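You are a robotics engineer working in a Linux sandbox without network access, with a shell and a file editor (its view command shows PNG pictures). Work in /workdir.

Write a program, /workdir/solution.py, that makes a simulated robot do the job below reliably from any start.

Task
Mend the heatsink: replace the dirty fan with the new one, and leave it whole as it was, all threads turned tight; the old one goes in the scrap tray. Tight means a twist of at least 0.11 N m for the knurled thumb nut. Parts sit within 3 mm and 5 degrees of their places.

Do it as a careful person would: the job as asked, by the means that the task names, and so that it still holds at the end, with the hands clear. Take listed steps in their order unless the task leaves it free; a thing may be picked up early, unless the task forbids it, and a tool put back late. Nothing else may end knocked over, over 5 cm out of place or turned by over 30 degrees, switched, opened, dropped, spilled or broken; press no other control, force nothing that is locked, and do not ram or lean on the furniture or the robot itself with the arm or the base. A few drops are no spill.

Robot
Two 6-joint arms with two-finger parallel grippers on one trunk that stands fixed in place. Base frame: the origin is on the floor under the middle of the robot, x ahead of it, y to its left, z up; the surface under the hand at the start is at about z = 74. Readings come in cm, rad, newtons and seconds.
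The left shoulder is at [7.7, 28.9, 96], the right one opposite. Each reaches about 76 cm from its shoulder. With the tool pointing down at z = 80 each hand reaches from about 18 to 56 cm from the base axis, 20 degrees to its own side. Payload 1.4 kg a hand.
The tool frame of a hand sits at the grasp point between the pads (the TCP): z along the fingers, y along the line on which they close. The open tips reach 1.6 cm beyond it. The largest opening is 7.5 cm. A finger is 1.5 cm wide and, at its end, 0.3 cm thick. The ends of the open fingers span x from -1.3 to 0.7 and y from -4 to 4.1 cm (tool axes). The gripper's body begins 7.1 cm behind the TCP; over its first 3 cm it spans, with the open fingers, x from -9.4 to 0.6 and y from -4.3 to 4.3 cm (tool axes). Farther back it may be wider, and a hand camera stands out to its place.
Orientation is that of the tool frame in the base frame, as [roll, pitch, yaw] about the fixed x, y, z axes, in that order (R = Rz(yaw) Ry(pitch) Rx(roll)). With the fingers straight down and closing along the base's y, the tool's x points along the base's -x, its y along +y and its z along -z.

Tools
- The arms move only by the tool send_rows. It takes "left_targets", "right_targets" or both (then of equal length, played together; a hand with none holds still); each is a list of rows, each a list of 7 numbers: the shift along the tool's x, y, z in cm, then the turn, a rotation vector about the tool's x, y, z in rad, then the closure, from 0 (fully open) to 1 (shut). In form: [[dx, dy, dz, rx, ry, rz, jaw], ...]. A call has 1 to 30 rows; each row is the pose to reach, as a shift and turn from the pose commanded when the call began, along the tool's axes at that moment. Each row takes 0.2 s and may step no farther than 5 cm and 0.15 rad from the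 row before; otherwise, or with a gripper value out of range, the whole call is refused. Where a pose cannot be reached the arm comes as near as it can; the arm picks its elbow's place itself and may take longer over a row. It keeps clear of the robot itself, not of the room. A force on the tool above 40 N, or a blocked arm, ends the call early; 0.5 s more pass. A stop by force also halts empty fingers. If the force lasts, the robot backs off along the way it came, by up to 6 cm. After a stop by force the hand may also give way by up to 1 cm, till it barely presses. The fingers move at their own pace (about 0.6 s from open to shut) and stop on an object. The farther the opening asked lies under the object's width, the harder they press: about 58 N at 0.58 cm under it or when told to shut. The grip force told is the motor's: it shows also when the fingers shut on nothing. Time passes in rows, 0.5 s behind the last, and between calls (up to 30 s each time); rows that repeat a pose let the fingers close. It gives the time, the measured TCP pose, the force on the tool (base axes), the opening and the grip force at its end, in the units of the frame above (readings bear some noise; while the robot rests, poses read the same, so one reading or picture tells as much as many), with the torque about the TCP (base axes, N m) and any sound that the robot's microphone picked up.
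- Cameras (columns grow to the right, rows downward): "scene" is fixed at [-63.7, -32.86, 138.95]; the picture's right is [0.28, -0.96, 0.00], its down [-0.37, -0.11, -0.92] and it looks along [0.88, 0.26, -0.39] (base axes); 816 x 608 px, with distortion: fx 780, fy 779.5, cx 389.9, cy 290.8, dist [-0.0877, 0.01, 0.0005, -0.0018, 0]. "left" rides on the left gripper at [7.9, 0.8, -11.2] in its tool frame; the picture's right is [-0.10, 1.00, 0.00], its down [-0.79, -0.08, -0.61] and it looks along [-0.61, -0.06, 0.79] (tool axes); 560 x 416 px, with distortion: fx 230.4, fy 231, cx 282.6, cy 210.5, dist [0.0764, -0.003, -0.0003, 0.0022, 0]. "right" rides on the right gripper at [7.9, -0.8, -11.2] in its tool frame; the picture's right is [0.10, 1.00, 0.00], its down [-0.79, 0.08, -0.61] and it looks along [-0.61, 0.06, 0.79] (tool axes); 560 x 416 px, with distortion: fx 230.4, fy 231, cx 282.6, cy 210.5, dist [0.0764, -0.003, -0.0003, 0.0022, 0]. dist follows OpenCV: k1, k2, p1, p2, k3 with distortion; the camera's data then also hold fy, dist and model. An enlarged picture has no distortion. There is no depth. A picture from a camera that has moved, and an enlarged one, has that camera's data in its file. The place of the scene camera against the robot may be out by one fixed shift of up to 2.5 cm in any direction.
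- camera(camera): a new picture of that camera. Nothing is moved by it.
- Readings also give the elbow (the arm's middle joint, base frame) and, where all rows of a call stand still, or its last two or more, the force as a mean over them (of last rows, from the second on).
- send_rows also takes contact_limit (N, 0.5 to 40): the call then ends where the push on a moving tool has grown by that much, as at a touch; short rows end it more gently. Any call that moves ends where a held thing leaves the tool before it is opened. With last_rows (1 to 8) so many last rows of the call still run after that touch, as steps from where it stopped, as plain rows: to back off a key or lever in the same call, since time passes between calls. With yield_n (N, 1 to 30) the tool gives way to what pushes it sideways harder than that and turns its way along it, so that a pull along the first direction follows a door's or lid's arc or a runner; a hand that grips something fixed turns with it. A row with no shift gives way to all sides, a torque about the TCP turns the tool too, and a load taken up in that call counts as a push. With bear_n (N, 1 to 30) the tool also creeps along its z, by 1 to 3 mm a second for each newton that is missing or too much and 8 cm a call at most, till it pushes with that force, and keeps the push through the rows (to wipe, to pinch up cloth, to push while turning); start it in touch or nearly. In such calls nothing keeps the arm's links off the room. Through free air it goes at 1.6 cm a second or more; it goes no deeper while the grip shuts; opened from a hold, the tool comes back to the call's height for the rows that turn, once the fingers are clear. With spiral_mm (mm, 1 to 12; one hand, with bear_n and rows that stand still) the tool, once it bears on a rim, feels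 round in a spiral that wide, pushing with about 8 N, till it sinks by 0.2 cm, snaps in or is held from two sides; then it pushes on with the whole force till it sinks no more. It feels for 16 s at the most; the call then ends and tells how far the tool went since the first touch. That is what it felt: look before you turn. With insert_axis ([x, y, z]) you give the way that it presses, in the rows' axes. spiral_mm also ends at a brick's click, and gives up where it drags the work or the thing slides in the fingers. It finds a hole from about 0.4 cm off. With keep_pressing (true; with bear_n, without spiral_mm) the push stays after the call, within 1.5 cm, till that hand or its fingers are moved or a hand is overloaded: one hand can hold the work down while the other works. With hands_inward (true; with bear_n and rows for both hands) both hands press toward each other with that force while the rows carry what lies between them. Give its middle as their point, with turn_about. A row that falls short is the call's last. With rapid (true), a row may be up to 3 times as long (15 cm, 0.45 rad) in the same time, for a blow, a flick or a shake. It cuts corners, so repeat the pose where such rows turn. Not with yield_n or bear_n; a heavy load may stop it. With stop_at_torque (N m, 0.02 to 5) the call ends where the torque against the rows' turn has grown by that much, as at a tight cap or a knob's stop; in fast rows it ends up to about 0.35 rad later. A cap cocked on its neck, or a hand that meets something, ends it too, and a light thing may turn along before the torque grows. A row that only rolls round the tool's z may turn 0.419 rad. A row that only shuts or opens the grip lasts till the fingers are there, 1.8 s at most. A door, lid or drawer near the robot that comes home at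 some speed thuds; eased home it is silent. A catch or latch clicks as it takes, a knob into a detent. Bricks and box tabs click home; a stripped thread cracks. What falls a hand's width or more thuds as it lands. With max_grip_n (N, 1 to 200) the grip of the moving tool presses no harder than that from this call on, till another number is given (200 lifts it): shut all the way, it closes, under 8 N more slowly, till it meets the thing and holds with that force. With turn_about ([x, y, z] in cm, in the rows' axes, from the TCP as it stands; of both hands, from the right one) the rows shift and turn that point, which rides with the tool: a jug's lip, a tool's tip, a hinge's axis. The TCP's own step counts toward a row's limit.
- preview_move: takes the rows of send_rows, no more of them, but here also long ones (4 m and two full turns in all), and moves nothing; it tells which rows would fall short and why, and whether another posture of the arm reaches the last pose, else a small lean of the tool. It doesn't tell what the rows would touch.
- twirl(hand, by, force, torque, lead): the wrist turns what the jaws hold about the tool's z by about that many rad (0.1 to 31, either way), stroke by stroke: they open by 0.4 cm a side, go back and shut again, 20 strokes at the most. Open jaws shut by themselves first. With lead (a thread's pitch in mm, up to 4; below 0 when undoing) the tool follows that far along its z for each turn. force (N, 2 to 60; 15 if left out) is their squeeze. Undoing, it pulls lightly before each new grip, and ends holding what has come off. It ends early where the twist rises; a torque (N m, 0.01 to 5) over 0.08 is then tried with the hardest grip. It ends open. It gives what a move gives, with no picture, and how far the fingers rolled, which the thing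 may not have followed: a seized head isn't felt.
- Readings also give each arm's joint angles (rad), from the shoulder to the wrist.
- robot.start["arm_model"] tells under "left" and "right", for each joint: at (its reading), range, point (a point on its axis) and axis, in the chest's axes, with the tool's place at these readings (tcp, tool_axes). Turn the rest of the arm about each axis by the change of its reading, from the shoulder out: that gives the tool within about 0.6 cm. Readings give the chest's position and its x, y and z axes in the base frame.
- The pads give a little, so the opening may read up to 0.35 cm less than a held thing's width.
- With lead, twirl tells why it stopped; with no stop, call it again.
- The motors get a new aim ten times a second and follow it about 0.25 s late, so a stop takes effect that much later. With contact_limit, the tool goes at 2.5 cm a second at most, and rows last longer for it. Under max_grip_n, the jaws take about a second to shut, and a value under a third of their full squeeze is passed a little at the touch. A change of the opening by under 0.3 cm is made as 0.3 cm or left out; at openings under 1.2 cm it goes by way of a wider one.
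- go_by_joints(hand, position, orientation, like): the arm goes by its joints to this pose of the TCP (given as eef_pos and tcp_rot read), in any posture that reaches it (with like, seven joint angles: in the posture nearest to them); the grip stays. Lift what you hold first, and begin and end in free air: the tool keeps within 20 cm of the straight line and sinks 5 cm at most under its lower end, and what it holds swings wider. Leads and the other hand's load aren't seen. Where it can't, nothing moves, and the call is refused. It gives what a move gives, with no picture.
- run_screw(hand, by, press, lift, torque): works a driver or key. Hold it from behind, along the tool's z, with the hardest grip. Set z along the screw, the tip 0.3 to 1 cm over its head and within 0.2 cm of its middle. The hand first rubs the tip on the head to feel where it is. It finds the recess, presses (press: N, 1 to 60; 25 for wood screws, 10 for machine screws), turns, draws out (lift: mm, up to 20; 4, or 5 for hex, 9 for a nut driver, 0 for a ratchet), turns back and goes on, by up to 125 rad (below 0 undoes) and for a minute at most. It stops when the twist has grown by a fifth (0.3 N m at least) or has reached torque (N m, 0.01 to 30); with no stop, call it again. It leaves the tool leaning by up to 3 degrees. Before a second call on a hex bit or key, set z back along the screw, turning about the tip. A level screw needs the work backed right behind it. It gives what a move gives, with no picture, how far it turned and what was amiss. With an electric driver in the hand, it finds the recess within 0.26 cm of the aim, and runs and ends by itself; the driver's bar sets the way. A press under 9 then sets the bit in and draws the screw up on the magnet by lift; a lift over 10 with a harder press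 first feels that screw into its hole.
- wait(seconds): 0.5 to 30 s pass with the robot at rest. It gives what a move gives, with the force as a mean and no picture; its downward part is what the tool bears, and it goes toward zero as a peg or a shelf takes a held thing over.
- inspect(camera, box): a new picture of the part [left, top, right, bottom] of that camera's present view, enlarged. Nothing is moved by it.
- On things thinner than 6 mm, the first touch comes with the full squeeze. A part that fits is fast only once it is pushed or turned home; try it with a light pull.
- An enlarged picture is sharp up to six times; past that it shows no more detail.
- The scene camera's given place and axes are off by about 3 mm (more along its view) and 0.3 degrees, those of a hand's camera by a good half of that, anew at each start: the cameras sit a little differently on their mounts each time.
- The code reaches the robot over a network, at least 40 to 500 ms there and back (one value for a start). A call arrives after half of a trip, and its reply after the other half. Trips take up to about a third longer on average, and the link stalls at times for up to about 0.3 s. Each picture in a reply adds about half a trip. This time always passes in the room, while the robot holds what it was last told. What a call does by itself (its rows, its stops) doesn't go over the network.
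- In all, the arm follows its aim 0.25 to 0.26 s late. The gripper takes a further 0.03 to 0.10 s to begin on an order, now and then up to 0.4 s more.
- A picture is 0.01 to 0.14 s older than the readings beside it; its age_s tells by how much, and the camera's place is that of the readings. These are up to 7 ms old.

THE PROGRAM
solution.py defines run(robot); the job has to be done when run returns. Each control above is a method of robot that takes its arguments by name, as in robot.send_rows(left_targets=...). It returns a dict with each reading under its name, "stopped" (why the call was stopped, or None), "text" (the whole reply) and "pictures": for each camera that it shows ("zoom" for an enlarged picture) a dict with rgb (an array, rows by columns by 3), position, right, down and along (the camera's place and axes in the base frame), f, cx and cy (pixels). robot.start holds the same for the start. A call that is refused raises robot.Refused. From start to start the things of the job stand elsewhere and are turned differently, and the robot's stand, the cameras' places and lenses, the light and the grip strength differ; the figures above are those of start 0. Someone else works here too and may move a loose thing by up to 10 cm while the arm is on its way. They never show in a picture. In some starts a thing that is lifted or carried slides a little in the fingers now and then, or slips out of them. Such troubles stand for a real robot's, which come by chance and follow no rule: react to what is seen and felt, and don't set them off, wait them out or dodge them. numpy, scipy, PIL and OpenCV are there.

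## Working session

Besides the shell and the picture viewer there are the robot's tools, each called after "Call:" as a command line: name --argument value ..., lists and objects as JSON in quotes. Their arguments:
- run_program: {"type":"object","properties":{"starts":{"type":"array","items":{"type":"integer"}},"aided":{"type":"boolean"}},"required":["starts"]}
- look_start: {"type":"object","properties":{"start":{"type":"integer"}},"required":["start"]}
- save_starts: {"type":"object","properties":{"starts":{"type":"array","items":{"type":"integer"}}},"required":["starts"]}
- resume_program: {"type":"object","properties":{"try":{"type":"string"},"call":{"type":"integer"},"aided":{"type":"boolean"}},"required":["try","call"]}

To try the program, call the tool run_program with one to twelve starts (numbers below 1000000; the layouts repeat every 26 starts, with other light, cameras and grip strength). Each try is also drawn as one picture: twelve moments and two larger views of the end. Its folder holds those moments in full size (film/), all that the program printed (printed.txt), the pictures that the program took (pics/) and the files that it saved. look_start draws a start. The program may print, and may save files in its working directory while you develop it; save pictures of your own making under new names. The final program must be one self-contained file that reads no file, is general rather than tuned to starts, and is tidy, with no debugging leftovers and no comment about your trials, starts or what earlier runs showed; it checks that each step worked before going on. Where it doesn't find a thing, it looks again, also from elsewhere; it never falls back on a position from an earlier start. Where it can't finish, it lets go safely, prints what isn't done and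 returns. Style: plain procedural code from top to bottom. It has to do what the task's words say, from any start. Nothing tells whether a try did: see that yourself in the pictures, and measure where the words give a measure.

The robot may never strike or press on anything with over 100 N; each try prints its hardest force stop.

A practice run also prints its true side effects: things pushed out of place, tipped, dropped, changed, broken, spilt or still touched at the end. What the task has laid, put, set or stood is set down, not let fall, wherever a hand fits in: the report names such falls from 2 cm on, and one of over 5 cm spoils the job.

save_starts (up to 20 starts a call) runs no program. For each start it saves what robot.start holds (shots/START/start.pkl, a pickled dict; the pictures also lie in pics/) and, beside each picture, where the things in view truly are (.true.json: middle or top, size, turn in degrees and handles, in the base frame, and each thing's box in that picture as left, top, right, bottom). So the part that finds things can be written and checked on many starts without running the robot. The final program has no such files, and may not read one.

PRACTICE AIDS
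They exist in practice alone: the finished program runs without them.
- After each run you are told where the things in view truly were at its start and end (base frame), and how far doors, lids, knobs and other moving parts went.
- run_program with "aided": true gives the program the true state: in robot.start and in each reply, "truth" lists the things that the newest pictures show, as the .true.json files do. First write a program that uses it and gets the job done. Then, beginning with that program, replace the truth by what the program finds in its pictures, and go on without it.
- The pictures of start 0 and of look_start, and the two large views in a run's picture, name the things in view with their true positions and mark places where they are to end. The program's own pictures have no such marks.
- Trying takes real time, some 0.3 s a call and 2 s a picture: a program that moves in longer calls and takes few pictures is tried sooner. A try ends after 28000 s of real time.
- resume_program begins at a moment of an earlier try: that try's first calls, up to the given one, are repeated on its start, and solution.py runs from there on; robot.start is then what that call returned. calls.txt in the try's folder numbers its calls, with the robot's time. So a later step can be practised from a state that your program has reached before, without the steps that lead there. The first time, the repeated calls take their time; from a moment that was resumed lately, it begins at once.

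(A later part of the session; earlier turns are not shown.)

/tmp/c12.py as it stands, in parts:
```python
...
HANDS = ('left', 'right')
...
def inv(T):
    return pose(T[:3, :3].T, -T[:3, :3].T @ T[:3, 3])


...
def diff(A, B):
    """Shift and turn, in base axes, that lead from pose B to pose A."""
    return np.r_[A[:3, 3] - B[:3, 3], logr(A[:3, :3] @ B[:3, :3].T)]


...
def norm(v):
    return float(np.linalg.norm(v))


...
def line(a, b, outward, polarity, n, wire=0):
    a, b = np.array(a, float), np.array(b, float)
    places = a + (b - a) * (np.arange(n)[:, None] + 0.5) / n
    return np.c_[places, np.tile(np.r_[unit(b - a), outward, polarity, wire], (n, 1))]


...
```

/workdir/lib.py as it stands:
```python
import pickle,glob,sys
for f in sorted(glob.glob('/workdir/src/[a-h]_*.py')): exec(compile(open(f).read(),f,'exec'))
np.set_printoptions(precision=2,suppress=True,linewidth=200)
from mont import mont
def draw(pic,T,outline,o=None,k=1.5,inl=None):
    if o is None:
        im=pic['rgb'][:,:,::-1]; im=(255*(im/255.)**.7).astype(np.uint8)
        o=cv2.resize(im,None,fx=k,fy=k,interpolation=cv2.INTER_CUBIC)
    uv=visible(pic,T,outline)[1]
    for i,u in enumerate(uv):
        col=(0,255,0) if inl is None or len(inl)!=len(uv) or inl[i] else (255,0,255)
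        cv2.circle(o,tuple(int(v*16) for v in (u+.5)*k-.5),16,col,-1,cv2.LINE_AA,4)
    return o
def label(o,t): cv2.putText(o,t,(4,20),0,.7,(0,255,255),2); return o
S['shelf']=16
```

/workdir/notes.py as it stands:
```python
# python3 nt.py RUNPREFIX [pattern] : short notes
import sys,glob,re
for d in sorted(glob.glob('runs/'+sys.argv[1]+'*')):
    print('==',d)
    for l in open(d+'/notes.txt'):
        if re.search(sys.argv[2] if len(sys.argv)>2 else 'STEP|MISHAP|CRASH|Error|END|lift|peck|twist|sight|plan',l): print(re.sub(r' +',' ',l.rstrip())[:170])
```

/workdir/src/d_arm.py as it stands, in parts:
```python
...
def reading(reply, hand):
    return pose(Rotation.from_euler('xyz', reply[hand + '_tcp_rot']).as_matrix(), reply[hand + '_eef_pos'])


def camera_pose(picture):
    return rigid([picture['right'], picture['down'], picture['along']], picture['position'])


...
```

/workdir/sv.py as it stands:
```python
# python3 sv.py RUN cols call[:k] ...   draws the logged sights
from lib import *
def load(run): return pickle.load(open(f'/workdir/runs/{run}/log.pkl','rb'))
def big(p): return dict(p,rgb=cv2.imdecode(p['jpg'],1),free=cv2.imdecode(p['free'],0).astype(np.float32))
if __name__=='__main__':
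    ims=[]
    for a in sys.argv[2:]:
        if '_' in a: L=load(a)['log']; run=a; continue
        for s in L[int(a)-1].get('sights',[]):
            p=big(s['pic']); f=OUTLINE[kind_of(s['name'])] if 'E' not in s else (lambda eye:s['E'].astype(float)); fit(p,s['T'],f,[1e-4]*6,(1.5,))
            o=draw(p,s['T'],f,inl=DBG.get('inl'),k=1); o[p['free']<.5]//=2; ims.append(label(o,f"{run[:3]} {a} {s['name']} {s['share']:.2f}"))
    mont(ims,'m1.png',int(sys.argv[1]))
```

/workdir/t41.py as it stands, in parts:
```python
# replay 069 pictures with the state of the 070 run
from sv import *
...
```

```bash
cd /workdir && python3 notes.py 071_start366 'STEP|MISHAP|CRASH|learn|sink share|hunt|grasp' | head -70; python3 notes.py 071_start362 'STEP|MISHAP|CRASH|learn|sink share|hunt|grasp|plan'; python3 notes.py 071_start370 'MISHAP|grasp'
```

```text
== runs/071_start366
[0] STEP find the things 0 0
[8] learn left [ -0.03 0.07 -11.32 -0.64 3.16 0.09] 1.87
[10] learn left [-1.06 2.54 1.25 0.17 0.48 -0.17] 0.89
[12] learn left [-2.39 0.83 -1.11 0.03 0.51 -0.18] 1.01
[16] sink share 0.30 0.61
[16] learn right [ 11.76 -16.21 -12.65 -1.3 -0.3 -5.09] 4.08
[18] learn right [ -4.94 -12.88 -0.1 -0.78 0.9 -1.08] 17.01
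[20] learn right [-5.8 -2.15 2.3 0.21 1.25 -0.16] 8.50
[20] STEP take off the first nut 26 None
[23] learn left [ 0.14 -2.83 1.85 -0. 0.1 -0.09] 0.94
[25] learn left [-0.61 -2.12 -0.18 -0.1 -0.04 0.01] 2.67
[27] learn left [-0.63 0.43 -0.09 -0.05 -0.07 -0.05] 0.65
[29] learn left [ 1.28 -1.12 0.6 -0.16 0. -0.01] 1.17
[115] sink share 0.00 0.81
[117] sink share 0.00 0.82
[126] sink share 0.00 0.81
[128] sink share 0.00 0.82
[138] sink share 0.00 0.82
[140] sink share 0.00 0.79
[142] sink share 0.00 0.83
[149] STEP take off the second nut 304 None
[165] sink share 0.12 0.40
[165] MISHAP the heatsink is not where it was @ take_off_nut unscrew reach_nut see_sink
[367] STEP lay the guard aside 670 None
[378] grasp [ 0.4 -0.04 1.12]
[388] STEP lay the filter aside 696 None
[400] grasp [ 0.92 1.5 -1.02]
[410] STEP scrap the dirty fan 725 None
[424] grasp [ 1.39 -0.01 0.48]
[434] STEP mount the new fan 758 None
[448] grasp [-0.17 -0.38 -1.24]
[451] MISHAP stopped in row 6 (left hand): the held thing left the tool; the commanded pose is now the measured one @ mount thread_on travel go send
[459] hunt new fan 0.96 [35.5 0.58 74.04] 0
[463] MISHAP the new fan is not where it was @ mount fetch locate
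[469] hunt new fan 0.96 [27.42 -1.27 74.07] 0
[481] grasp [ 0.54 0.65 -0.99]
[501] STEP mount the filter 855 None
[512] grasp [ 0.32 -0.2 0.63]
[539] STEP mount the guard 901 None
[548] grasp [1.64 1.6 2.06]
[614] STEP tighten the first nut 993 None
[626] grasp [-1.45 -1.01 -0.63]
[756] STEP tighten the second nut 1316 1360.10
[765] grasp [0.67 0.2 1.72]
== runs/071_start362
[0] STEP find the things 0 0
[8] learn left [ 1.52 -1.46 -17.75 1.81 3.81 -0.04] 2.31
[10] learn left [-2.05 -1.47 3.51 0.35 0.76 0.04] 1.46
[12] learn left [-3. -0.96 1.05 0.14 0.57 -0.17] 1.16
[16] sink share 0.53 0.85
[16] learn right [-13.37 -7.87 -5.5 -1.34 1.11 2.73] 1.39
[18] learn right [-4.63 0.42 0.33 0.09 0.56 -0.29] 2.46
[20] learn right [-1.24 -0.32 -0.16 -0.11 0.37 -0.08] 0.30
[20] STEP take off the first nut 22 None
[22] learn right [-1.1 -0.55 0.01 -0.1 -0.03 -0.11] 0.58
[24] learn right [ 0.12 -0.04 -0.16 -0.09 0.08 0.06] 0.33
[26] learn right [-0.48 0.83 0.28 0.17 -0.17 0.13] 1.57
[28] learn right [-0.17 -0.21 0.06 -0.16 0.06 -0.12] 0.64
[127] plan first nut 0.15 right tilt 13 turn -22 goal [37. -1.5 74. ] 135
[134] STEP take off the second nut 261 None
[228] plan second nut 0.10 right tilt 12 turn 14 goal [33. -5.5 74. ] 180
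[235] STEP lay the guard aside 467 None
[235] plan guard 0.52 right tilt 7 turn 38 goal [0. 4. 1.] 0
[235] plan guard 0.52 right tilt 7 turn 38 goal [0. 4. 1.] 0
[247] grasp [-0.86 -0.81 -0.51]
[257] STEP lay the filter aside 490 None
[257] plan filter 0.53 right tilt 7 turn -40 goal [ 0. -4. 1.2] -90
[257] plan filter 0.53 right tilt 7 turn -40 goal [ 0. -4. 1.2] -90
[268] grasp [ 0.15 -2.2 0.07]
[278] STEP scrap the dirty fan 513 None
[278] plan dirty fan 1.95 left tilt 24 turn -15 goal [0. 0. 0.4] 0
[283] learn left [ 1.45 -2.49 3.01 -0.52 0.23 -0.19] 2.50
[286] learn left [ 2.78 -3.65 1.24 -0.2 0.31 -0.16] 7.67
[291] learn left [-2.97 0.95 -0.53 -0.08 -0.22 0.14] 5.35
[293] learn left [-0.1 -1.19 -0. 0.02 0.04 -0.05] 1.05
[306] grasp [2.75 0.01 5.1 ]
[306] MISHAP the fingers did not close well on the dirty fan @ scrap lay fetch
[309] plan dirty fan 51.53 left tilt 30 turn -16 goal [0. 0. 0.4] 0
[312] learn left [ 12.48 -14.72 16.44 -1.77 -1.78 0.09] 721.55
[312] MISHAP the heatsink has moved @ scrap lay fetch see_sink
[314] plan dirty fan 1.93 left tilt 37 turn -16 goal [0. 0. 0.4] 0
[317] sink share 0.83 0.36
[317] learn left [ 8.54 -51.21 -14.79 -0.07 -0.08 0.96] 2482.86
[317] MISHAP the heatsink has moved @ scrap lay fetch see_sink
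[319] plan dirty fan 1.67 right tilt 30 turn 11 goal [0. 0. 0.4] 0
[324] learn right [-15.72 60.45 -0.02 0.18 -0.13 -0.87] 1212.30
[324] MISHAP the heatsink has moved @ scrap lay fetch see_sink
[326] plan dirty fan 1.93 left tilt 37 turn -16 goal [0. 0. 0.4] 0
[331] learn left [-1.93 1.43 -2.62 0.71 0.47 0.23] 24.85
[342] grasp [-0.79 -0.27 -1.14]
[352] STEP mount the new fan 611 None
[357] plan new fan 1.10 right tilt 16 turn 19 goal [0. 0. 5.8] 0
[357] plan new fan 1.10 right tilt 16 turn 19 goal [0. 0. 5.8] 0
[365] grasp [-1.11 -1.43 1.17]
[372] learn right [ 0.69 -1.51 -0.34 -0.08 0.04 -0.15] 16.51
[384] STEP mount the filter 649 None
[384] plan filter 0.53 right tilt 7 turn 19 goal [0. 0. 8.3] 0
[384] plan filter 0.53 right tilt 7 turn 19 goal [0. 0. 8.3] 0
[393] grasp [-1.09 -1.42 -0.56]
[414] STEP mount the guard 680 None
[414] plan guard 0.53 right tilt 7 turn 19 goal [0. 0. 9.] 0
[414] plan guard 0.53 right tilt 7 turn 19 goal [0. 0. 9.] 0
[424] grasp [-0.66 -0.16 0.63]
[441] learn right [-0.37 1.81 0.12 -0.21 -0.2 0.22] 18.38
[442] STEP tighten the first nut 711 None
[442] plan first nut 0.32 right tilt 12 turn 14 goal [2.5 2.5 9.15] 90
[451] grasp [ 0.24 -1.54 0.25]
[458] learn right [-0.61 1.15 -0.3 -0.05 -0.01 0.16] 16.65
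[589] STEP tighten the second nut 998 1095.30
[589] plan second nut 0.36 right tilt 12 turn -21 goal [-2.5 -2.5 9.15] 90
[597] grasp [-0.15 0.48 1.3 ]
[697] sink share 0.71 0.82
== runs/071_start370
[262] grasp [ 1.15 -1.16 -3.92]
[262] MISHAP the fingers did not close well on the guard @ set_aside lay fetch
[279] grasp [0.34 0.84 1.29]
[304] grasp [-0.66 0.82 0.75]
[330] grasp [ 0.17 -0.55 -0.95]
[358] grasp [-1.49 1.11 -0.23]
[361] MISHAP stopped in row 8 (right hand): the held thing left the tool; the commanded pose is now the measured one @ mount thread_on travel go send
[385] grasp [0.79 0.95 2.7 ]
[417] grasp [-0.29 1.93 -0.01]
[450] grasp [-0.26 0.3 -0.66]
[476] grasp [-0.05 -0.28 1. ]
[647] grasp [-0.39 -1.82 -1.42]
```

```bash
cd /workdir && cat calls.py; python3 calls.py 071_start362 294 326 | cut -c1-220; python3 calls.py 071_start366 148 168 | cut -c1-220; python3 sv.py 4 071_start362 296 300 312 317 324 071_start366 152 157 165 115 142
```

```text
from sv import *
L=load(sys.argv[1])['log']
for i in range(int(sys.argv[2]),int(sys.argv[3])+1):
    l=L[i-1]; r=l['r']; kw=l['kw']
    h='left' if 'left_targets' in kw or kw.get('hand')=='left' else 'right' if 'right_targets' in kw or kw.get('hand')=='right' else None
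    if h: print(i,l['name'],h,len(kw.get(h+'_targets',[])),'pos',r[h+'_eef_pos'],'cmd',l['cmd'][h][:3,3],'j',np.array(r[h+'_joint angles']),'o',r[h+'_opening'],'F',r[h+'_wrist_force'],r['stopped'] or '',[(k[:22],v) for k,v in r.items() if 'reach' in k or 'sound' in k] or '')
    else: print(i,l['name'],kw)
294 send_rows left 9 pos [42.03, -10.9, 85.81] cmd [38.77 -6.83 89.17] j [0.84 1.06 0.   0.72 1.01 1.57 0.04] o 7.49 F [0.4, -0.4, 0.4]  
295 wait {'seconds': 0.8}
296 inspect {'camera': 'left', 'box': [95, 0, 463, 222]}
297 wait {'seconds': 0.8}
298 inspect {'camera': 'left', 'box': [171, 16, 390, 215]}
299 send_rows left 8 pos [41.93, -10.78, 83.01] cmd [ 42.18 -10.73  85.52] j [0.84 1.05 0.   0.84 0.89 1.57 0.05] o 7.49 F [1.2, 0.0, 2.5]  
300 inspect {'camera': 'left', 'box': [77, 0, 485, 257]}
301 inspect {'camera': 'left', 'box': [160, 49, 405, 246]}
302 send_rows left 3 pos [41.9, -10.62, 82.4] cmd [ 42.07 -10.65  82.55] j [0.84 1.05 0.   0.86 0.87 1.57 0.05] o 7.49 F [-0.7, 1.3, -0.1]  
303 send_rows left 2 pos [42.02, -10.7, 82.04] cmd [ 42.05 -10.69  81.96] j [0.84 1.06 0.   0.86 0.87 1.57 0.05] o 7.49 F [-0.7, 0.5, 0.6]  
304 send_rows left 2 pos [42.05, -10.67, 82.0] cmd [ 42.19 -10.73  81.6 ] j [0.84 1.06 0.   0.86 0.87 1.57 0.05] o 7.49 F [-1.7, 1.3, -0.5]  
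305 send_rows left 1 pos [42.02, -10.92, 82.32] cmd [ 42.23 -10.71  81.54] j [0.85 1.07 0.   0.84 0.88 1.58 0.05] o 7.49 F [-7.6, 8.1, -0.8]  
306 send_rows left 1 pos [42.27, -10.75, 82.46] cmd [ 42.23 -10.71  82.  ] j [0.84 1.06 0.   0.84 0.88 1.58 0.05] o 5.95 F [6.7, -6.7, 2.2]  
307 wait {'seconds': 0.5}
308 send_rows left 1 pos [42.16, -10.73, 82.37] cmd [ 42.23 -10.71  82.  ] j [0.84 1.06 0.   0.84 0.88 1.58 0.05] o 7.49 F [-1.1, 1.6, -0.2]  
309 send_rows left 6 pos [42.11, -10.9, 84.75] cmd [ 42.23 -10.71  82.  ] j [0.85 1.07 0.   0.72 0.99 1.58 0.05] o 7.49 F [7.6, -8.2, 0.5]  
310 send_rows left 4 pos [42.1, -10.97, 88.29] cmd [ 42.23 -10.71  85.  ] j [0.85 1.14 0.   0.45 1.21 1.58 0.05] o 7.49 F [-1.9, 2.7, -0.6]  
311 send_rows left 5 pos [42.06, -10.64, 85.95] cmd [ 42.1  -11.05  88.39] j [0.84 0.86 0.   1.11 0.68 1.58 0.05] o 7.49 F [-6.5, 7.1, -0.7]  
312 inspect {'camera': 'left', 'box': [57, 0, 484, 210]}
313 wait {'seconds': 0.5}
314 send_rows left 6 pos [42.06, -10.45, 87.5] cmd [ 42.04 -10.58  85.22] j [0.84 0.87 0.   1.02 0.79 1.58 0.05] o 7.49 F [2.6, -3.2, -1.9]  
315 send_rows left 2 pos [42.32, -10.43, 89.22] cmd [ 42.04 -10.58  88.22] j [0.84 0.88 0.   0.94 0.86 1.58 0.05] o 7.49 F [-0.3, 0.1, -1.0]  
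316 send_rows left 6 pos [43.08, -11.63, 87.16] cmd [ 42.18 -10.42  89.48] j [0.84 0.78 0.   1.25 0.48 1.59 0.05] o 7.49 F [0.3, -0.8, 0.7]  
317 inspect {'camera': 'left', 'box': [18, 0, 506, 204]}
318 wait {'seconds': 0.5}
319 send_rows left 6 pos [42.98, -11.65, 89.04] cmd [ 42.98 -11.67  86.51] j [0.85 0.78 0.   1.17 0.58 1.59 0.05] o 7.49 F [-0.8, 2.2, -0.9]  
320 send_rows left 1 pos [43.05, -11.53, 89.23] cmd [ 42.98 -11.67  89.51] j [0.84 0.78 0.   1.16 0.59 1.59 0.05] o 7.49 F [1.6, -0.5, 0.5]  
321 send_rows left 30 pos [28.3, 27.56, 98.82] cmd [ 43.05 -11.59  89.35] j [ 0.1  -0.07  0.    1.85  1.3   1.54 -0.04] o 7.49 F [4.3, -0.1, 0.4]  
322 send_rows left 10 pos [25.35, 36.31, 101.05] cmd [28.36 27.72 98.91] j [-0.28 -0.09  0.    1.79  1.44  1.54 -0.27] o 7.49 F [1.1, 0.4, 0.5]  
323 send_rows right 24 pos [43.44, -18.68, 85.66] cmd [ 26.25 -36.74 101.51] j [ 0.23  0.31  0.    2.    0.38  1.29 -0.54] o 7.49 F [3.5, 0.1, 0.6]  
324 inspect {'camera': 'right', 'box': [107, 0, 535, 221]}
325 wait {'seconds': 0.5}
326 send_rows right 6 pos [43.22, -18.58, 88.23] cmd [ 43.27 -18.43  85.56] j [ 0.24  0.27  0.    1.95  0.49  1.29 -0.54] o 7.49 F [0.1, 0.5, -0.9]  
148 send_rows left 6 pos [33.55, 10.08, 78.27] cmd [33.59 10.04 75.65] j [0.61 0.5  0.   2.01 0.45 1.62 0.35] o 3.56 F [1.9, -0.8, -1.9]  
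149 inspect {'camera': 'left', 'box': [225, 86, 351, 231]}
150 send_rows left 1 pos [33.43, 10.04, 79.05] cmd [33.59 10.04 78.65] j [0.61 0.49 0.   2.   0.48 1.62 0.35] o 3.56 F [0.0, -0.2, -1.2]  
151 send_rows left 19 pos [48.69, 6.21, 89.03] cmd [33.53 10.03 79.43] j [ 0.5   0.99  0.    0.69  1.36  1.35 -0.91] o 3.56 F [-1.0, 0.5, 0.0]  
152 wait {'seconds': 0.8}
153 inspect {'camera': 'left', 'box': [138, 0, 433, 178]}
154 send_rows left 5 pos [48.75, 6.34, 86.12] cmd [48.73  6.28 88.63] j [ 0.5   0.99  0.    0.82  1.24  1.35 -0.91] o 3.56 F [-1.2, -1.1, -1.0]  
155 inspect {'camera': 'left', 'box': [126, 0, 447, 211]}
156 send_rows left 2 pos [48.76, 6.32, 85.85] cmd [48.74  6.28 85.9 ] j [ 0.5   0.99  0.    0.83  1.23  1.36 -0.91] o 3.56 F [0.9, -0.3, 1.0]  
157 send_rows left 2 pos [48.73, 6.46, 85.48] cmd [48.75  6.31 85.63] j [ 0.5   0.99  0.    0.84  1.22  1.35 -0.92] o 3.56 F [-5.2, 2.0, -0.9]  
158 send_rows left 2 pos [49.01, 6.39, 86.01] cmd [48.8   6.43 85.57] j [ 0.5   0.99  0.    0.82  1.23  1.35 -0.92] o 3.56 F [4.7, -2.5, 1.0]  
159 send_rows left 2 pos [48.6, 6.55, 85.31] cmd [48.87  6.44 85.8 ] j [ 0.5   0.99  0.    0.85  1.22  1.35 -0.92] o 3.56 F [1.3, -0.2, -1.1]  
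160 send_rows left 1 pos [48.74, 6.46, 85.25] cmd [48.69  6.45 85.61] j [ 0.5   0.99  0.    0.85  1.21  1.35 -0.91] o 1.65 F [0.1, -1.2, -0.4]  
161 send_rows left 15 pos [49.05, 5.87, 85.26] cmd [48.69  6.45 85.61] j [0.49 0.99 0.   0.84 1.19 1.72 0.93] o 1.65 F [-2.6, 2.1, 0.2]  
162 send_rows left 1 pos [49.52, 5.11, 85.33] cmd [48.72  6.08 85.53] j [0.49 0.98 0.   0.86 1.16 1.71 0.96] o 3.64 F [0.5, 0.0, -2.0]  
163 send_rows left 17 pos [48.75, 6.49, 87.23] cmd [48.72  6.08 85.53] j [ 0.5   0.98  0.    0.79  1.27  1.35 -0.91] o 3.65 F [-2.1, 1.5, -0.5]  
164 send_rows left 5 pos [48.78, 6.44, 86.31] cmd [48.75  6.31 87.21] j [ 0.5   0.98  0.    0.83  1.23  1.36 -0.91] o 3.65 F [2.9, -2.4, 1.0]  
165 inspect {'camera': 'left', 'box': [126, 0, 443, 210]}
166 wait {'seconds': 0.5}
167 send_rows left 6 pos [48.72, 6.46, 88.73] cmd [48.74  6.28 85.91] j [ 0.5   0.99  0.    0.7   1.35  1.36 -0.91] o 3.65 F [-2.8, 1.0, -0.8]  
168 send_rows left 1 pos [48.75, 6.53, 89.32] cmd [48.74  6.28 88.91] j [ 0.5   0.99  0.    0.68  1.37  1.36 -0.91] o 3.65 F [2.9, -1.3, 0.6]  
```

View /workdir/m1.png

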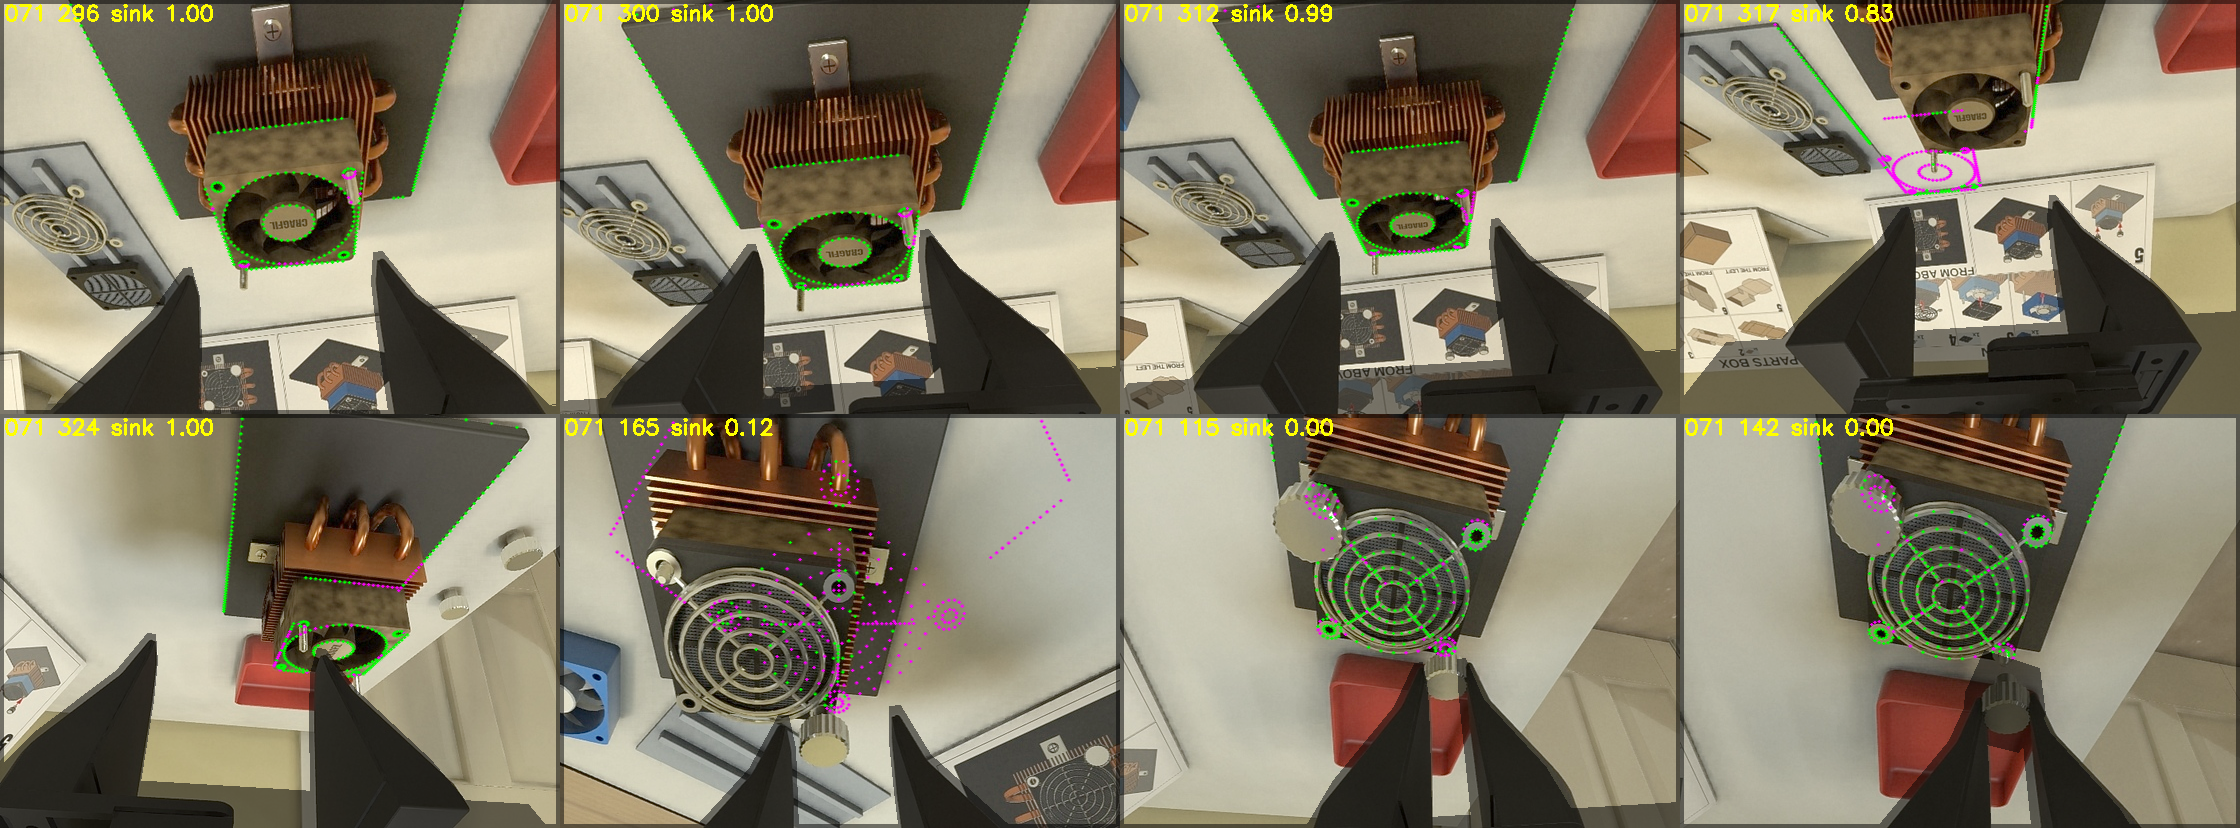

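```bash
cd /workdir && cat > t46.py <<'E'
from t41 import *
import os
rows=[]
for d in sorted(glob.glob('runs/07[01]*')+glob.glob('runs/068*')):
    run=d.split('/')[1]; D=load(run); L=D['log']
    fs=sorted(glob.glob(f'runs/{run}/pics/*.json'),key=lambda f:int(f.split('/')[-1].split('_')[0]))[3:]
    idx=[i for i,l in enumerate(L) if l.get('name') in('camera','inspect')]
    given={h:inv(reading(D['start'],h))@camera_pose(D['start']['pictures'][h]) for h in HANDS}
    sur={int(l[1:l.index(']')]):float(l.split()[-1]) for l in open(d+'/notes.txt') if ' learn ' in l}
    last={}
    P=dict(zip(idx,fs))
    for i,l in enumerate(L):
        if i in P:
            h=l['kw']['camera']; p=json.load(open(P[i]))
            m=diff(camera_pose(p),reading(last,h)@given[h]); own=(h+'_eef_pos') in l['r']
            rows.append((run,i+1,norm(m[:3]),norm(m[3:])*57,sur.get(i+1,0),last[h+'_joint angles'][3],own,p['age_s']))
        last.update(l['r'])
a=np.array([r[2:] for r in rows],float)
print(len(a),'own readings',a[:,4].mean(),'pos pct',np.percentile(a[:,0],[50,80,90,95,99,100]),'ang',np.percentile(a[:,1],[50,80,90,95,99,100]))
for r in sorted(rows,key=lambda r:-r[2])[:25]: print(r[0],r[1],np.array(r[2:],float))
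print()
for r in sorted(rows,key=lambda r:-r[4])[:14]: print(r[0],r[1],np.array(r[2:],float))
E
python3 t46.py
```

```text
4215 own readings 0.0 pos pct [0.07 0.11 0.15 0.2  0.26 0.47] ang [0.1  0.15 0.19 0.21 0.27 0.53]
071_start366 641 [0.47 0.53 0.   1.34 0.   0.05]
068_start344 469 [0.42 0.3  0.   1.35 0.   0.02]
071_start366 642 [0.4  0.4  0.   1.34 0.   0.03]
068_start344 468 [0.39 0.26 0.   1.35 0.   0.01]
071_start366 644 [0.37 0.2  0.   1.32 0.   0.04]
068_start348 120 [0.34 0.47 0.   1.23 0.   0.03]
068_start344 471 [0.33 0.19 0.   1.34 0.   0.04]
071_start366 48 [0.32 0.24 0.   1.08 0.   0.04]
071_start366 25 [0.31 0.17 2.67 0.78 0.   0.04]
068_start348 252 [0.3  0.18 0.   0.99 0.   0.04]
068_start348 48 [0.29 0.14 0.   1.24 0.   0.02]
071_start366 473 [0.29 0.17 0.   1.79 0.   0.03]
071_start369 95 [0.29 0.2  0.   0.98 0.   0.1 ]
068_start348 63 [0.29 0.07 0.   1.24 0.   0.03]
068_start345 317 [0.29 0.08 0.   1.36 0.   0.03]
068_start348 276 [0.28 0.18 0.   1.   0.   0.03]
068_start346 108 [0.28 0.14 0.   1.36 0.   0.04]
068_start344 48 [0.28 0.19 0.   1.35 0.   0.02]
068_start348 70 [0.28 0.12 0.   1.24 0.   0.03]
068_start348 85 [0.28 0.1  0.   1.24 0.   0.03]
068_start348 33 [ 0.28  0.19 32.29  1.25  0.    0.04]
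071_start366 442 [0.27 0.18 0.   1.22 0.   0.05]
068_start348 103 [0.27 0.08 0.   1.23 0.   0.03]
068_start344 64 [0.27 0.12 0.   1.34 0.   0.01]
068_start344 31 [0.27 0.12 0.   1.28 0.   0.01]

071_start362 317 [   0.12    0.11 2482.86    1.25    0.      0.03]
071_start362 324 [   0.05    0.16 1212.3     2.      0.      0.05]
068_start348 724 [   0.11    0.06 1024.69    0.85    0.      0.03]
071_start362 312 [  0.13   0.05 721.55   1.11   0.     0.03]
068_start345 332 [ 0.04  0.12 61.82  1.29  0.    0.05]
068_start342 410 [ 0.08  0.1  61.05  1.11  0.    0.03]
071_start371 345 [ 0.06  0.08 52.07  1.32  0.    0.07]
068_start346 368 [ 0.08  0.23 44.06  0.86  0.    0.02]
071_start364 586 [ 0.1   0.1  43.71  1.53  0.    0.04]
068_start349 394 [ 0.06  0.11 38.84  0.95  0.    0.11]
071_start365 354 [ 0.23  0.22 38.47  1.16  0.    0.05]
068_start350 618 [ 0.11  0.11 37.99  1.54  0.    0.11]
071_start371 636 [ 0.13  0.21 35.58  1.5   0.    0.09]
068_start348 33 [ 0.28  0.19 32.29  1.25  0.    0.04]
```

```bash
cd /workdir && cat > t47.py <<'E'
# strokes with hard grip: command below the reading at the grip, force and twist
from sv import *
out=[]
for d in sorted(glob.glob('runs/07[01]*')+glob.glob('runs/068*')):
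    run=d.split('/')[1]; L=load(run)['log']; line=run
    for i,l in enumerate(L[:-2]):
        kw=l['kw']; h='left' if 'left_targets' in kw else 'right' if 'right_targets' in kw else None
        if h and kw.get('max_grip_n')==200 and kw[h+'_targets'][-1][6]==1:
            n=L[i+1]; k=len(n['kw'].get(h+'_targets',[]))
            press=l['r'][h+'_eef_pos'][2]-L[i+2]['cmd'][h][2,3]
            line+=' %s%.2f(F%.1f)'%('U' if k>5 else 't',press,n['r'][h+'_wrist_force'][2]-l['r'][h+'_wrist_force'][2])
            out.append((k>5,press,n['r'][h+'_wrist_force'][2]))
    print(line[:200])
a=np.array(out)
for u in (1,0): b=a[a[:,0]==u]; print(u,len(b),np.percentile(b[:,1],[0,5,25,50,75,100]),np.polyfit(b[:,1],b[:,2],1))
E
python3 t47.py
```

```text
068_start342 U0.37(F-0.2) U0.22(F1.1) U0.02(F-0.8) U0.31(F-0.8) U0.24(F-0.9) U0.25(F-0.6) t-0.29(F-0.1) t-0.27(F-0.6)
068_start343 U0.08(F-1.4) U0.39(F1.2) U0.16(F-0.2) U0.27(F-0.2) t-0.23(F-0.5) t-0.42(F-0.9)
068_start344 U0.26(F-2.5) U0.36(F0.7) U0.38(F1.1) U0.24(F0.0) t-0.32(F-0.1) t-0.30(F0.1)
068_start345 U0.11(F1.9) U0.11(F0.4) U0.23(F1.5) U0.21(F-1.3) U0.04(F0.9) U0.31(F-1.0) U0.11(F0.6) t-0.15(F0.1) t-0.27(F-0.7)
068_start346 U0.25(F-1.0) U0.27(F0.2) U0.22(F-1.3) U0.02(F-2.5) U0.24(F-0.3) t-0.34(F1.4) t-0.42(F-0.9)
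068_start347 U0.21(F-1.1) U0.09(F-0.2) U0.41(F-0.5) U0.09(F-0.2) U0.21(F-0.9) U0.26(F1.2) U0.21(F-0.9) t-0.29(F2.3) t-0.36(F1.6)
068_start348 U0.19(F0.2) U0.09(F-1.7) U0.26(F-1.7) U0.12(F-1.8) U0.17(F-1.2) U0.13(F1.5) t-0.29(F2.4) t-0.31(F-0.5)
068_start349 U0.27(F-1.5) U0.12(F0.1) U0.10(F-1.4) U0.06(F-0.3) U0.12(F-1.1) U0.20(F0.9) U0.18(F-0.2) t-0.43(F0.9) t-0.37(F0.0) t-0.23(F-1.0)
068_start350 U0.24(F1.5) U0.17(F-0.3) U0.28(F-2.1) U0.19(F0.3) U0.27(F-0.1) U0.21(F1.3) t-0.28(F-1.4) t-0.35(F-0.8)
068_start351 U0.26(F-0.5) U0.07(F0.8) U0.17(F-1.0) U0.12(F0.2) U0.24(F-2.5) t-0.29(F0.2) t-0.21(F-0.9)
070_start358 U0.07(F1.3) U0.17(F2.3) U-0.03(F-1.0) U0.10(F-0.3) U0.18(F0.0) U0.14(F-0.2) U0.11(F-0.3) t-0.21(F0.4) t-0.07(F-0.4)
070_start361 U0.25(F0.2) U0.14(F3.5) U0.34(F0.4) U0.17(F-1.5) U0.22(F0.5) U0.16(F-0.6) U0.23(F0.9) t-0.31(F-0.8) t-0.24(F0.1)
071_start362 U0.33(F-0.8) U0.23(F1.0) U0.14(F0.6) U0.43(F1.2) U0.20(F0.0) t-0.12(F0.2) t-0.12(F1.0)
071_start363 U0.36(F1.4) U0.21(F-1.1) U0.33(F2.1) U0.12(F-0.8) t-0.36(F-1.3) t-0.37(F0.0) t-0.26(F-0.8)
071_start364 U0.31(F-1.1) U0.06(F0.9) U0.16(F0.2) U0.15(F0.2) U0.11(F0.5) U0.16(F-1.0) t-0.21(F-0.2) t-0.24(F0.6) t-0.25(F0.2)
071_start365 U0.08(F0.1) U0.08(F-0.8) U0.30(F0.9) U0.30(F-0.5) U0.16(F2.0) t-0.20(F1.8) t-0.25(F-1.5)
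071_start366 U0.27(F-1.3) U0.21(F1.1) U0.32(F-1.7) U-0.28(F0.6) U0.61(F3.2) U0.13(F1.2) U0.22(F-1.5) t-0.25(F0.7) t-0.33(F0.4)
071_start367 U0.26(F1.8) U0.17(F0.0) U-0.03(F-0.4) U0.22(F0.6) U0.08(F0.8) U0.17(F-1.1) t-0.34(F2.1) t-0.39(F0.1)
071_start368 U-0.03(F0.1) U0.25(F-1.2) U0.14(F1.8) U0.35(F-0.3) U0.14(F-0.8) U0.06(F0.8) t-0.31(F2.1) t-0.21(F-0.7) t-0.33(F1.1) t-0.19(F0.0)
071_start369 U0.33(F-2.0) U0.30(F1.1) U0.18(F1.3) U0.30(F1.2) U0.14(F0.1) U0.18(F0.9) t-0.40(F0.8) t-0.37(F-1.1) t-0.41(F0.4) t-0.35(F-0.4) t-0.30(F0.8)
071_start370 U0.14(F-1.2) U0.14(F-0.8) U0.17(F0.1) U0.13(F-1.4) t-0.38(F-0.5) t-0.22(F-0.4)
071_start371 U0.17(F0.6) U0.17(F-0.5) U0.12(F-0.9) U0.20(F3.0) U-0.01(F-0.9) U0.24(F1.6) U0.17(F2.6) t-0.19(F-0.8) t-0.28(F-1.1)
1 127 [-0.28  0.03  0.12  0.18  0.25  0.61] [1.79 0.26]
0 52 [-0.43 -0.42 -0.35 -0.29 -0.23 -0.07] [-0.91 -0.11]
```

```bash
cd /workdir && ls src && wc -l src/* && cat src/g_nuts.py
```

```text
a_geo.py
b_models.py
c_vision.py
d_arm.py
e_look.py
f_parts.py
g_nuts.py
h_job.py
z_dev.py
  107 src/a_geo.py
  167 src/b_models.py
  185 src/c_vision.py
  363 src/d_arm.py
  260 src/e_look.py
  506 src/f_parts.py
  200 src/g_nuts.py
   76 src/h_job.py
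   63 src/z_dev.py
 1927 total


# ---------------------------------------------------------------- the thumb nuts
# A nut is turned in strokes of the whole hand, which leans so that the wrist stays over the stud.
# A stroke runs from a swing (in degrees) to one side of the arm's bearing to as much on the other.

SWINGS = (100, 85, 70, 55, 40)
PITCH = 0.07
FREE_RISE = 0.42


def nut_seat(name, rise=0.0):
    return pose(p=(*STUDS[name], SEAT['nut'] + rise))


def nut_grip(arm, name, rise, turn):
    point = app(place_of('sink') @ nut_seat(name, rise), (0, 0, GRASP['nut'][0]))
    return pinch(point, bearing(arm, point) + turn, NUT_TILT)


def nut_arm(name):
    """The arm that turns a nut on its stud most easily, ready for work, and its swing."""
    def cost(arm, span):
        return sum(effort(arm, nut_grip(arm, name, 0, a), 3.6, ('sink',), 3) for a in (-span, 0, span)) - span / 5

    use(min(((S[hand], span) for hand in HANDS for span in SWINGS), key=lambda item: cost(*item))[0])
    return min(((S[hand], span) for hand in HANDS for span in SWINGS if S[hand]['trained']),
               key=lambda item: cost(*item))


def swing(arm, name, rise, a, b):
    turns = np.linspace(a, b, int(abs(b - a) / 7.8) + 2)[1:]
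    return [aim(arm, nut_grip(arm, name, rise, turn)) for turn in turns]


def nut_rise(arm, name, raw, guess):
    """How far the nut stands above its seat, from where the line of sight to it passes the stud."""
    seat = place_of('sink') @ nut_seat(name)
    seen = sight_of(arm, name, up(seat, guess), (0.3, 0.3, 0.05, 0.003, 0.003, 0.001), 0.6, raw)
    if seen is not None:
        eye, top = app(inv(seat), [S['picture']['camera'][:3, 3], app(seen, (0, 0, 1.5))])
        ray = top - eye
        nearest = eye - ray * (eye[:2] @ ray[:2]) / (ray[:2] @ ray[:2])
        DBG['rise'] = nearest - [0, 0, 1.5]
        if norm(nearest[:2]) < 0.25 and -0.3 < nearest[2] - 1.5 < FREE_RISE + 0.3:
            return nearest[2] - 1.5
    S['things'][name]['sure'] = False
    raise RuntimeError('the %s does not show on its stud' % name)


def reach_nut(arm, name, rise, turn):
    """Lowers the open fingers round the nut on its stud; gives how far it stands above its seat."""
    send(arm, [aim(arm, nut_grip(arm, name, rise + z, turn)) for z in (1.0, 0.6, 0.3, 0.1, 0.1)])
    rise = nut_rise(arm, name, see_sink(arm), rise)
    remember(name, place_of('sink') @ nut_seat(name, rise), mounted=True)
    settle(arm, nut_grip(arm, name, rise, turn), 0.13)
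    return rise


def grip_nut(arm, name, force):
    jaws(arm, 0, force)
    if not holds(arm, name):
        raise RuntimeError('the fingers did not close on the %s' % name)


def swing_back(arm, name, rise, a, b):
    jaws(arm, GRASP['nut'][1])
    send(arm, [aim(arm, nut_grip(arm, name, rise + z, a)) for z in (0.7, 1.4)] + swing(arm, name, rise + 1.4, a, b))


def come_to_nut(name, side):
    """Brings a hand over a nut on its stud, swung to one side; gives the arm, its swing and the nut's rise."""
    arm, span = nut_arm(name)
    travel(arm, nut_grip(arm, name, 2.8, side * span), GRASP['nut'][1])
    return arm, span, nut_rise(arm, name, see_sink(arm), S['things'][name]['pose'][2, 3] - SEAT['nut'])


def height_over_sink(arm):
    sight = sink_in(arm, snap_sink(arm))
    return app(inv(sight[0]) @ where(arm), (0, 0, 0))[2] if sight else np.nan


def comes_away(arm, raised):
    """Whether the hand, with its fingers shut on a nut, follows a light pull up to the raised pose."""
    low = height_over_sink(arm)
    move(arm, raised, 0.2)
    gain = height_over_sink(arm) - low
    DBG['lift'](gain)
    return gain > 0.35


def unscrew(name):
    """Turns a nut off its stud and keeps it in the hand."""
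    arm, span, rise = come_to_nut(name, -1)
    for stroke in range(2000 // span):
        rise = reach_nut(arm, name, rise, -span)
        DBG['stroke'](rise)
        held = inv(where(arm)) @ place_of(name)
        grip_nut(arm, name, 30 if stroke > 0 and rise > 0.07 else 200)
        send(arm, swing(arm, name, rise - 0.25, -span, span))
        rise += PITCH * span / 180
        if rise > FREE_RISE - 0.1:
            if comes_away(arm, nut_grip(arm, name, rise + 0.9, span)):
                break
            move(arm, nut_grip(arm, name, rise - 0.2, span), 0.3)
        swing_back(arm, name, rise, span, -span)
    else:
        raise RuntimeError('the %s does not come off' % name)
    held[1, 3] = 0
    arm.update(load=name, held=held)
    move(arm, nut_grip(arm, name, 2.0, span), 0.3)
    remember(name, where(arm) @ held)
    see_sink(arm)


def take_off_nut(name):
    find('sink')
    find(name)
    if S['things'][name]['mounted']:
        unscrew(name)
    stand(name)


def start_nut(name):
    """Sets a nut on its stud, gives it a first stroke under a light push and tries it with a light pull."""
    def facing_to(turn):
        """The nut on its seat, turned so that the hand stands turn degrees from the arm's bearing."""
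        tool = place_of('sink') @ nut_seat(name) @ inv(arm['held'])
        return nut_seat(name) @ spin(bearing(arm, tool[:3, 3]) + turn - heading(arm, tool))

    def reached(turn):
        return effort(arm, place_of('sink') @ facing_to(turn) @ inv(arm['held']), 3.6, ('sink',), 2) < 30

    arm, _ = fetch(name, 'sink', [(0, nut_seat(name) @ spin(a)) for a in range(0, 360, 45)])
    first = next((a for a in range(80, -41, -15) if reached(a)), 0)
    last = next((a for a in range(first, -100, -15) if not reached(a - 15)), -100)
    goal = facing_to(first)
    thread_on(arm, goal, 0.65, 0.11)
    pivot = place_of('sink') @ up(goal, FREE_RISE - 0.5)
    stroke = [pivot @ spin(-a) @ inv(arm['held']) for a in np.linspace(0, first - last, 25)]
    send(arm, [aim(arm, T) for T in stroke[1:]])
    DBG['peck'](load_on_sink(arm), goal)
    if comes_away(arm, up(stroke[-1], 1.35)):
        raise RuntimeError('the %s has not taken the thread' % name)
    move(arm, up(stroke[-1], 0.3), 0.3)
    let_go(arm, place_of('sink') @ nut_seat(name, FREE_RISE - PITCH / 2), mounted=True)


def run_down(arm, name, span, rise):
    """Turns a nut down to its seat with a grip that slips before it strains the thread; None if it will not go."""
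    heights, step = [], PITCH * span / 180
    while len(heights) < 3 or heights[-3] - heights[-1] > 1.4 * step or heights[-1] > 0.14:
        if len(heights) > 6 and heights[-7] - heights[-1] < step:
            return None
        rise = reach_nut(arm, name, rise, span)
        heights.append(rise)
        grip_nut(arm, name, 15)
        send(arm, swing(arm, name, rise - (0.5 if rise > 0.3 else 0.1), span, -span))
        DBG['stroke'](rise)
        swing_back(arm, name, rise, -span, span)
    return rise


def twist_at_rest(arm):
    call('wait', seconds=0.7)
    return arm['twist']


def tighten(name):
    """Runs a nut down, then turns it in small steps until the wrist feels nearly twice the twist asked for."""
    arm, span, rise = come_to_nut(name, 1)
    rise = run_down(arm, name, span, rise)
    if rise is None:
        unscrew(name)
        raise RuntimeError('the %s does not run down' % name)
    for _ in range(500 // span):
        rise = reach_nut(arm, name, rise, span)
        send(arm, swing(arm, name, rise, span, span - 15))
        idle, twists = twist_at_rest(arm), []
        grip_nut(arm, name, 200)
        for turn in range(span - 15, 7 - span, -8):
            send(arm, swing(arm, name, rise, turn, turn - 8))
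            twists.append(twist_at_rest(arm) - idle)
            if sum(twist > 0.2 for twist in twists) > 1 or len(twists) > 3 and min(twists[-4:]) > 0.15:
                DBG['twist'](idle, twists)
                jaws(arm, GRASP['nut'][1])
                return lift(arm)
        DBG['twist'](idle, twists)
        swing_back(arm, name, rise, turn - 8, span)
    raise RuntimeError('the %s does not come tight' % name)


def put_on_nut(name):
    find('sink')
    find_upright(name)
    if needs_new_grip(name):
        stand(name)
    if not S['things'][name]['mounted']:
        start_nut(name)
    tighten(name)
```

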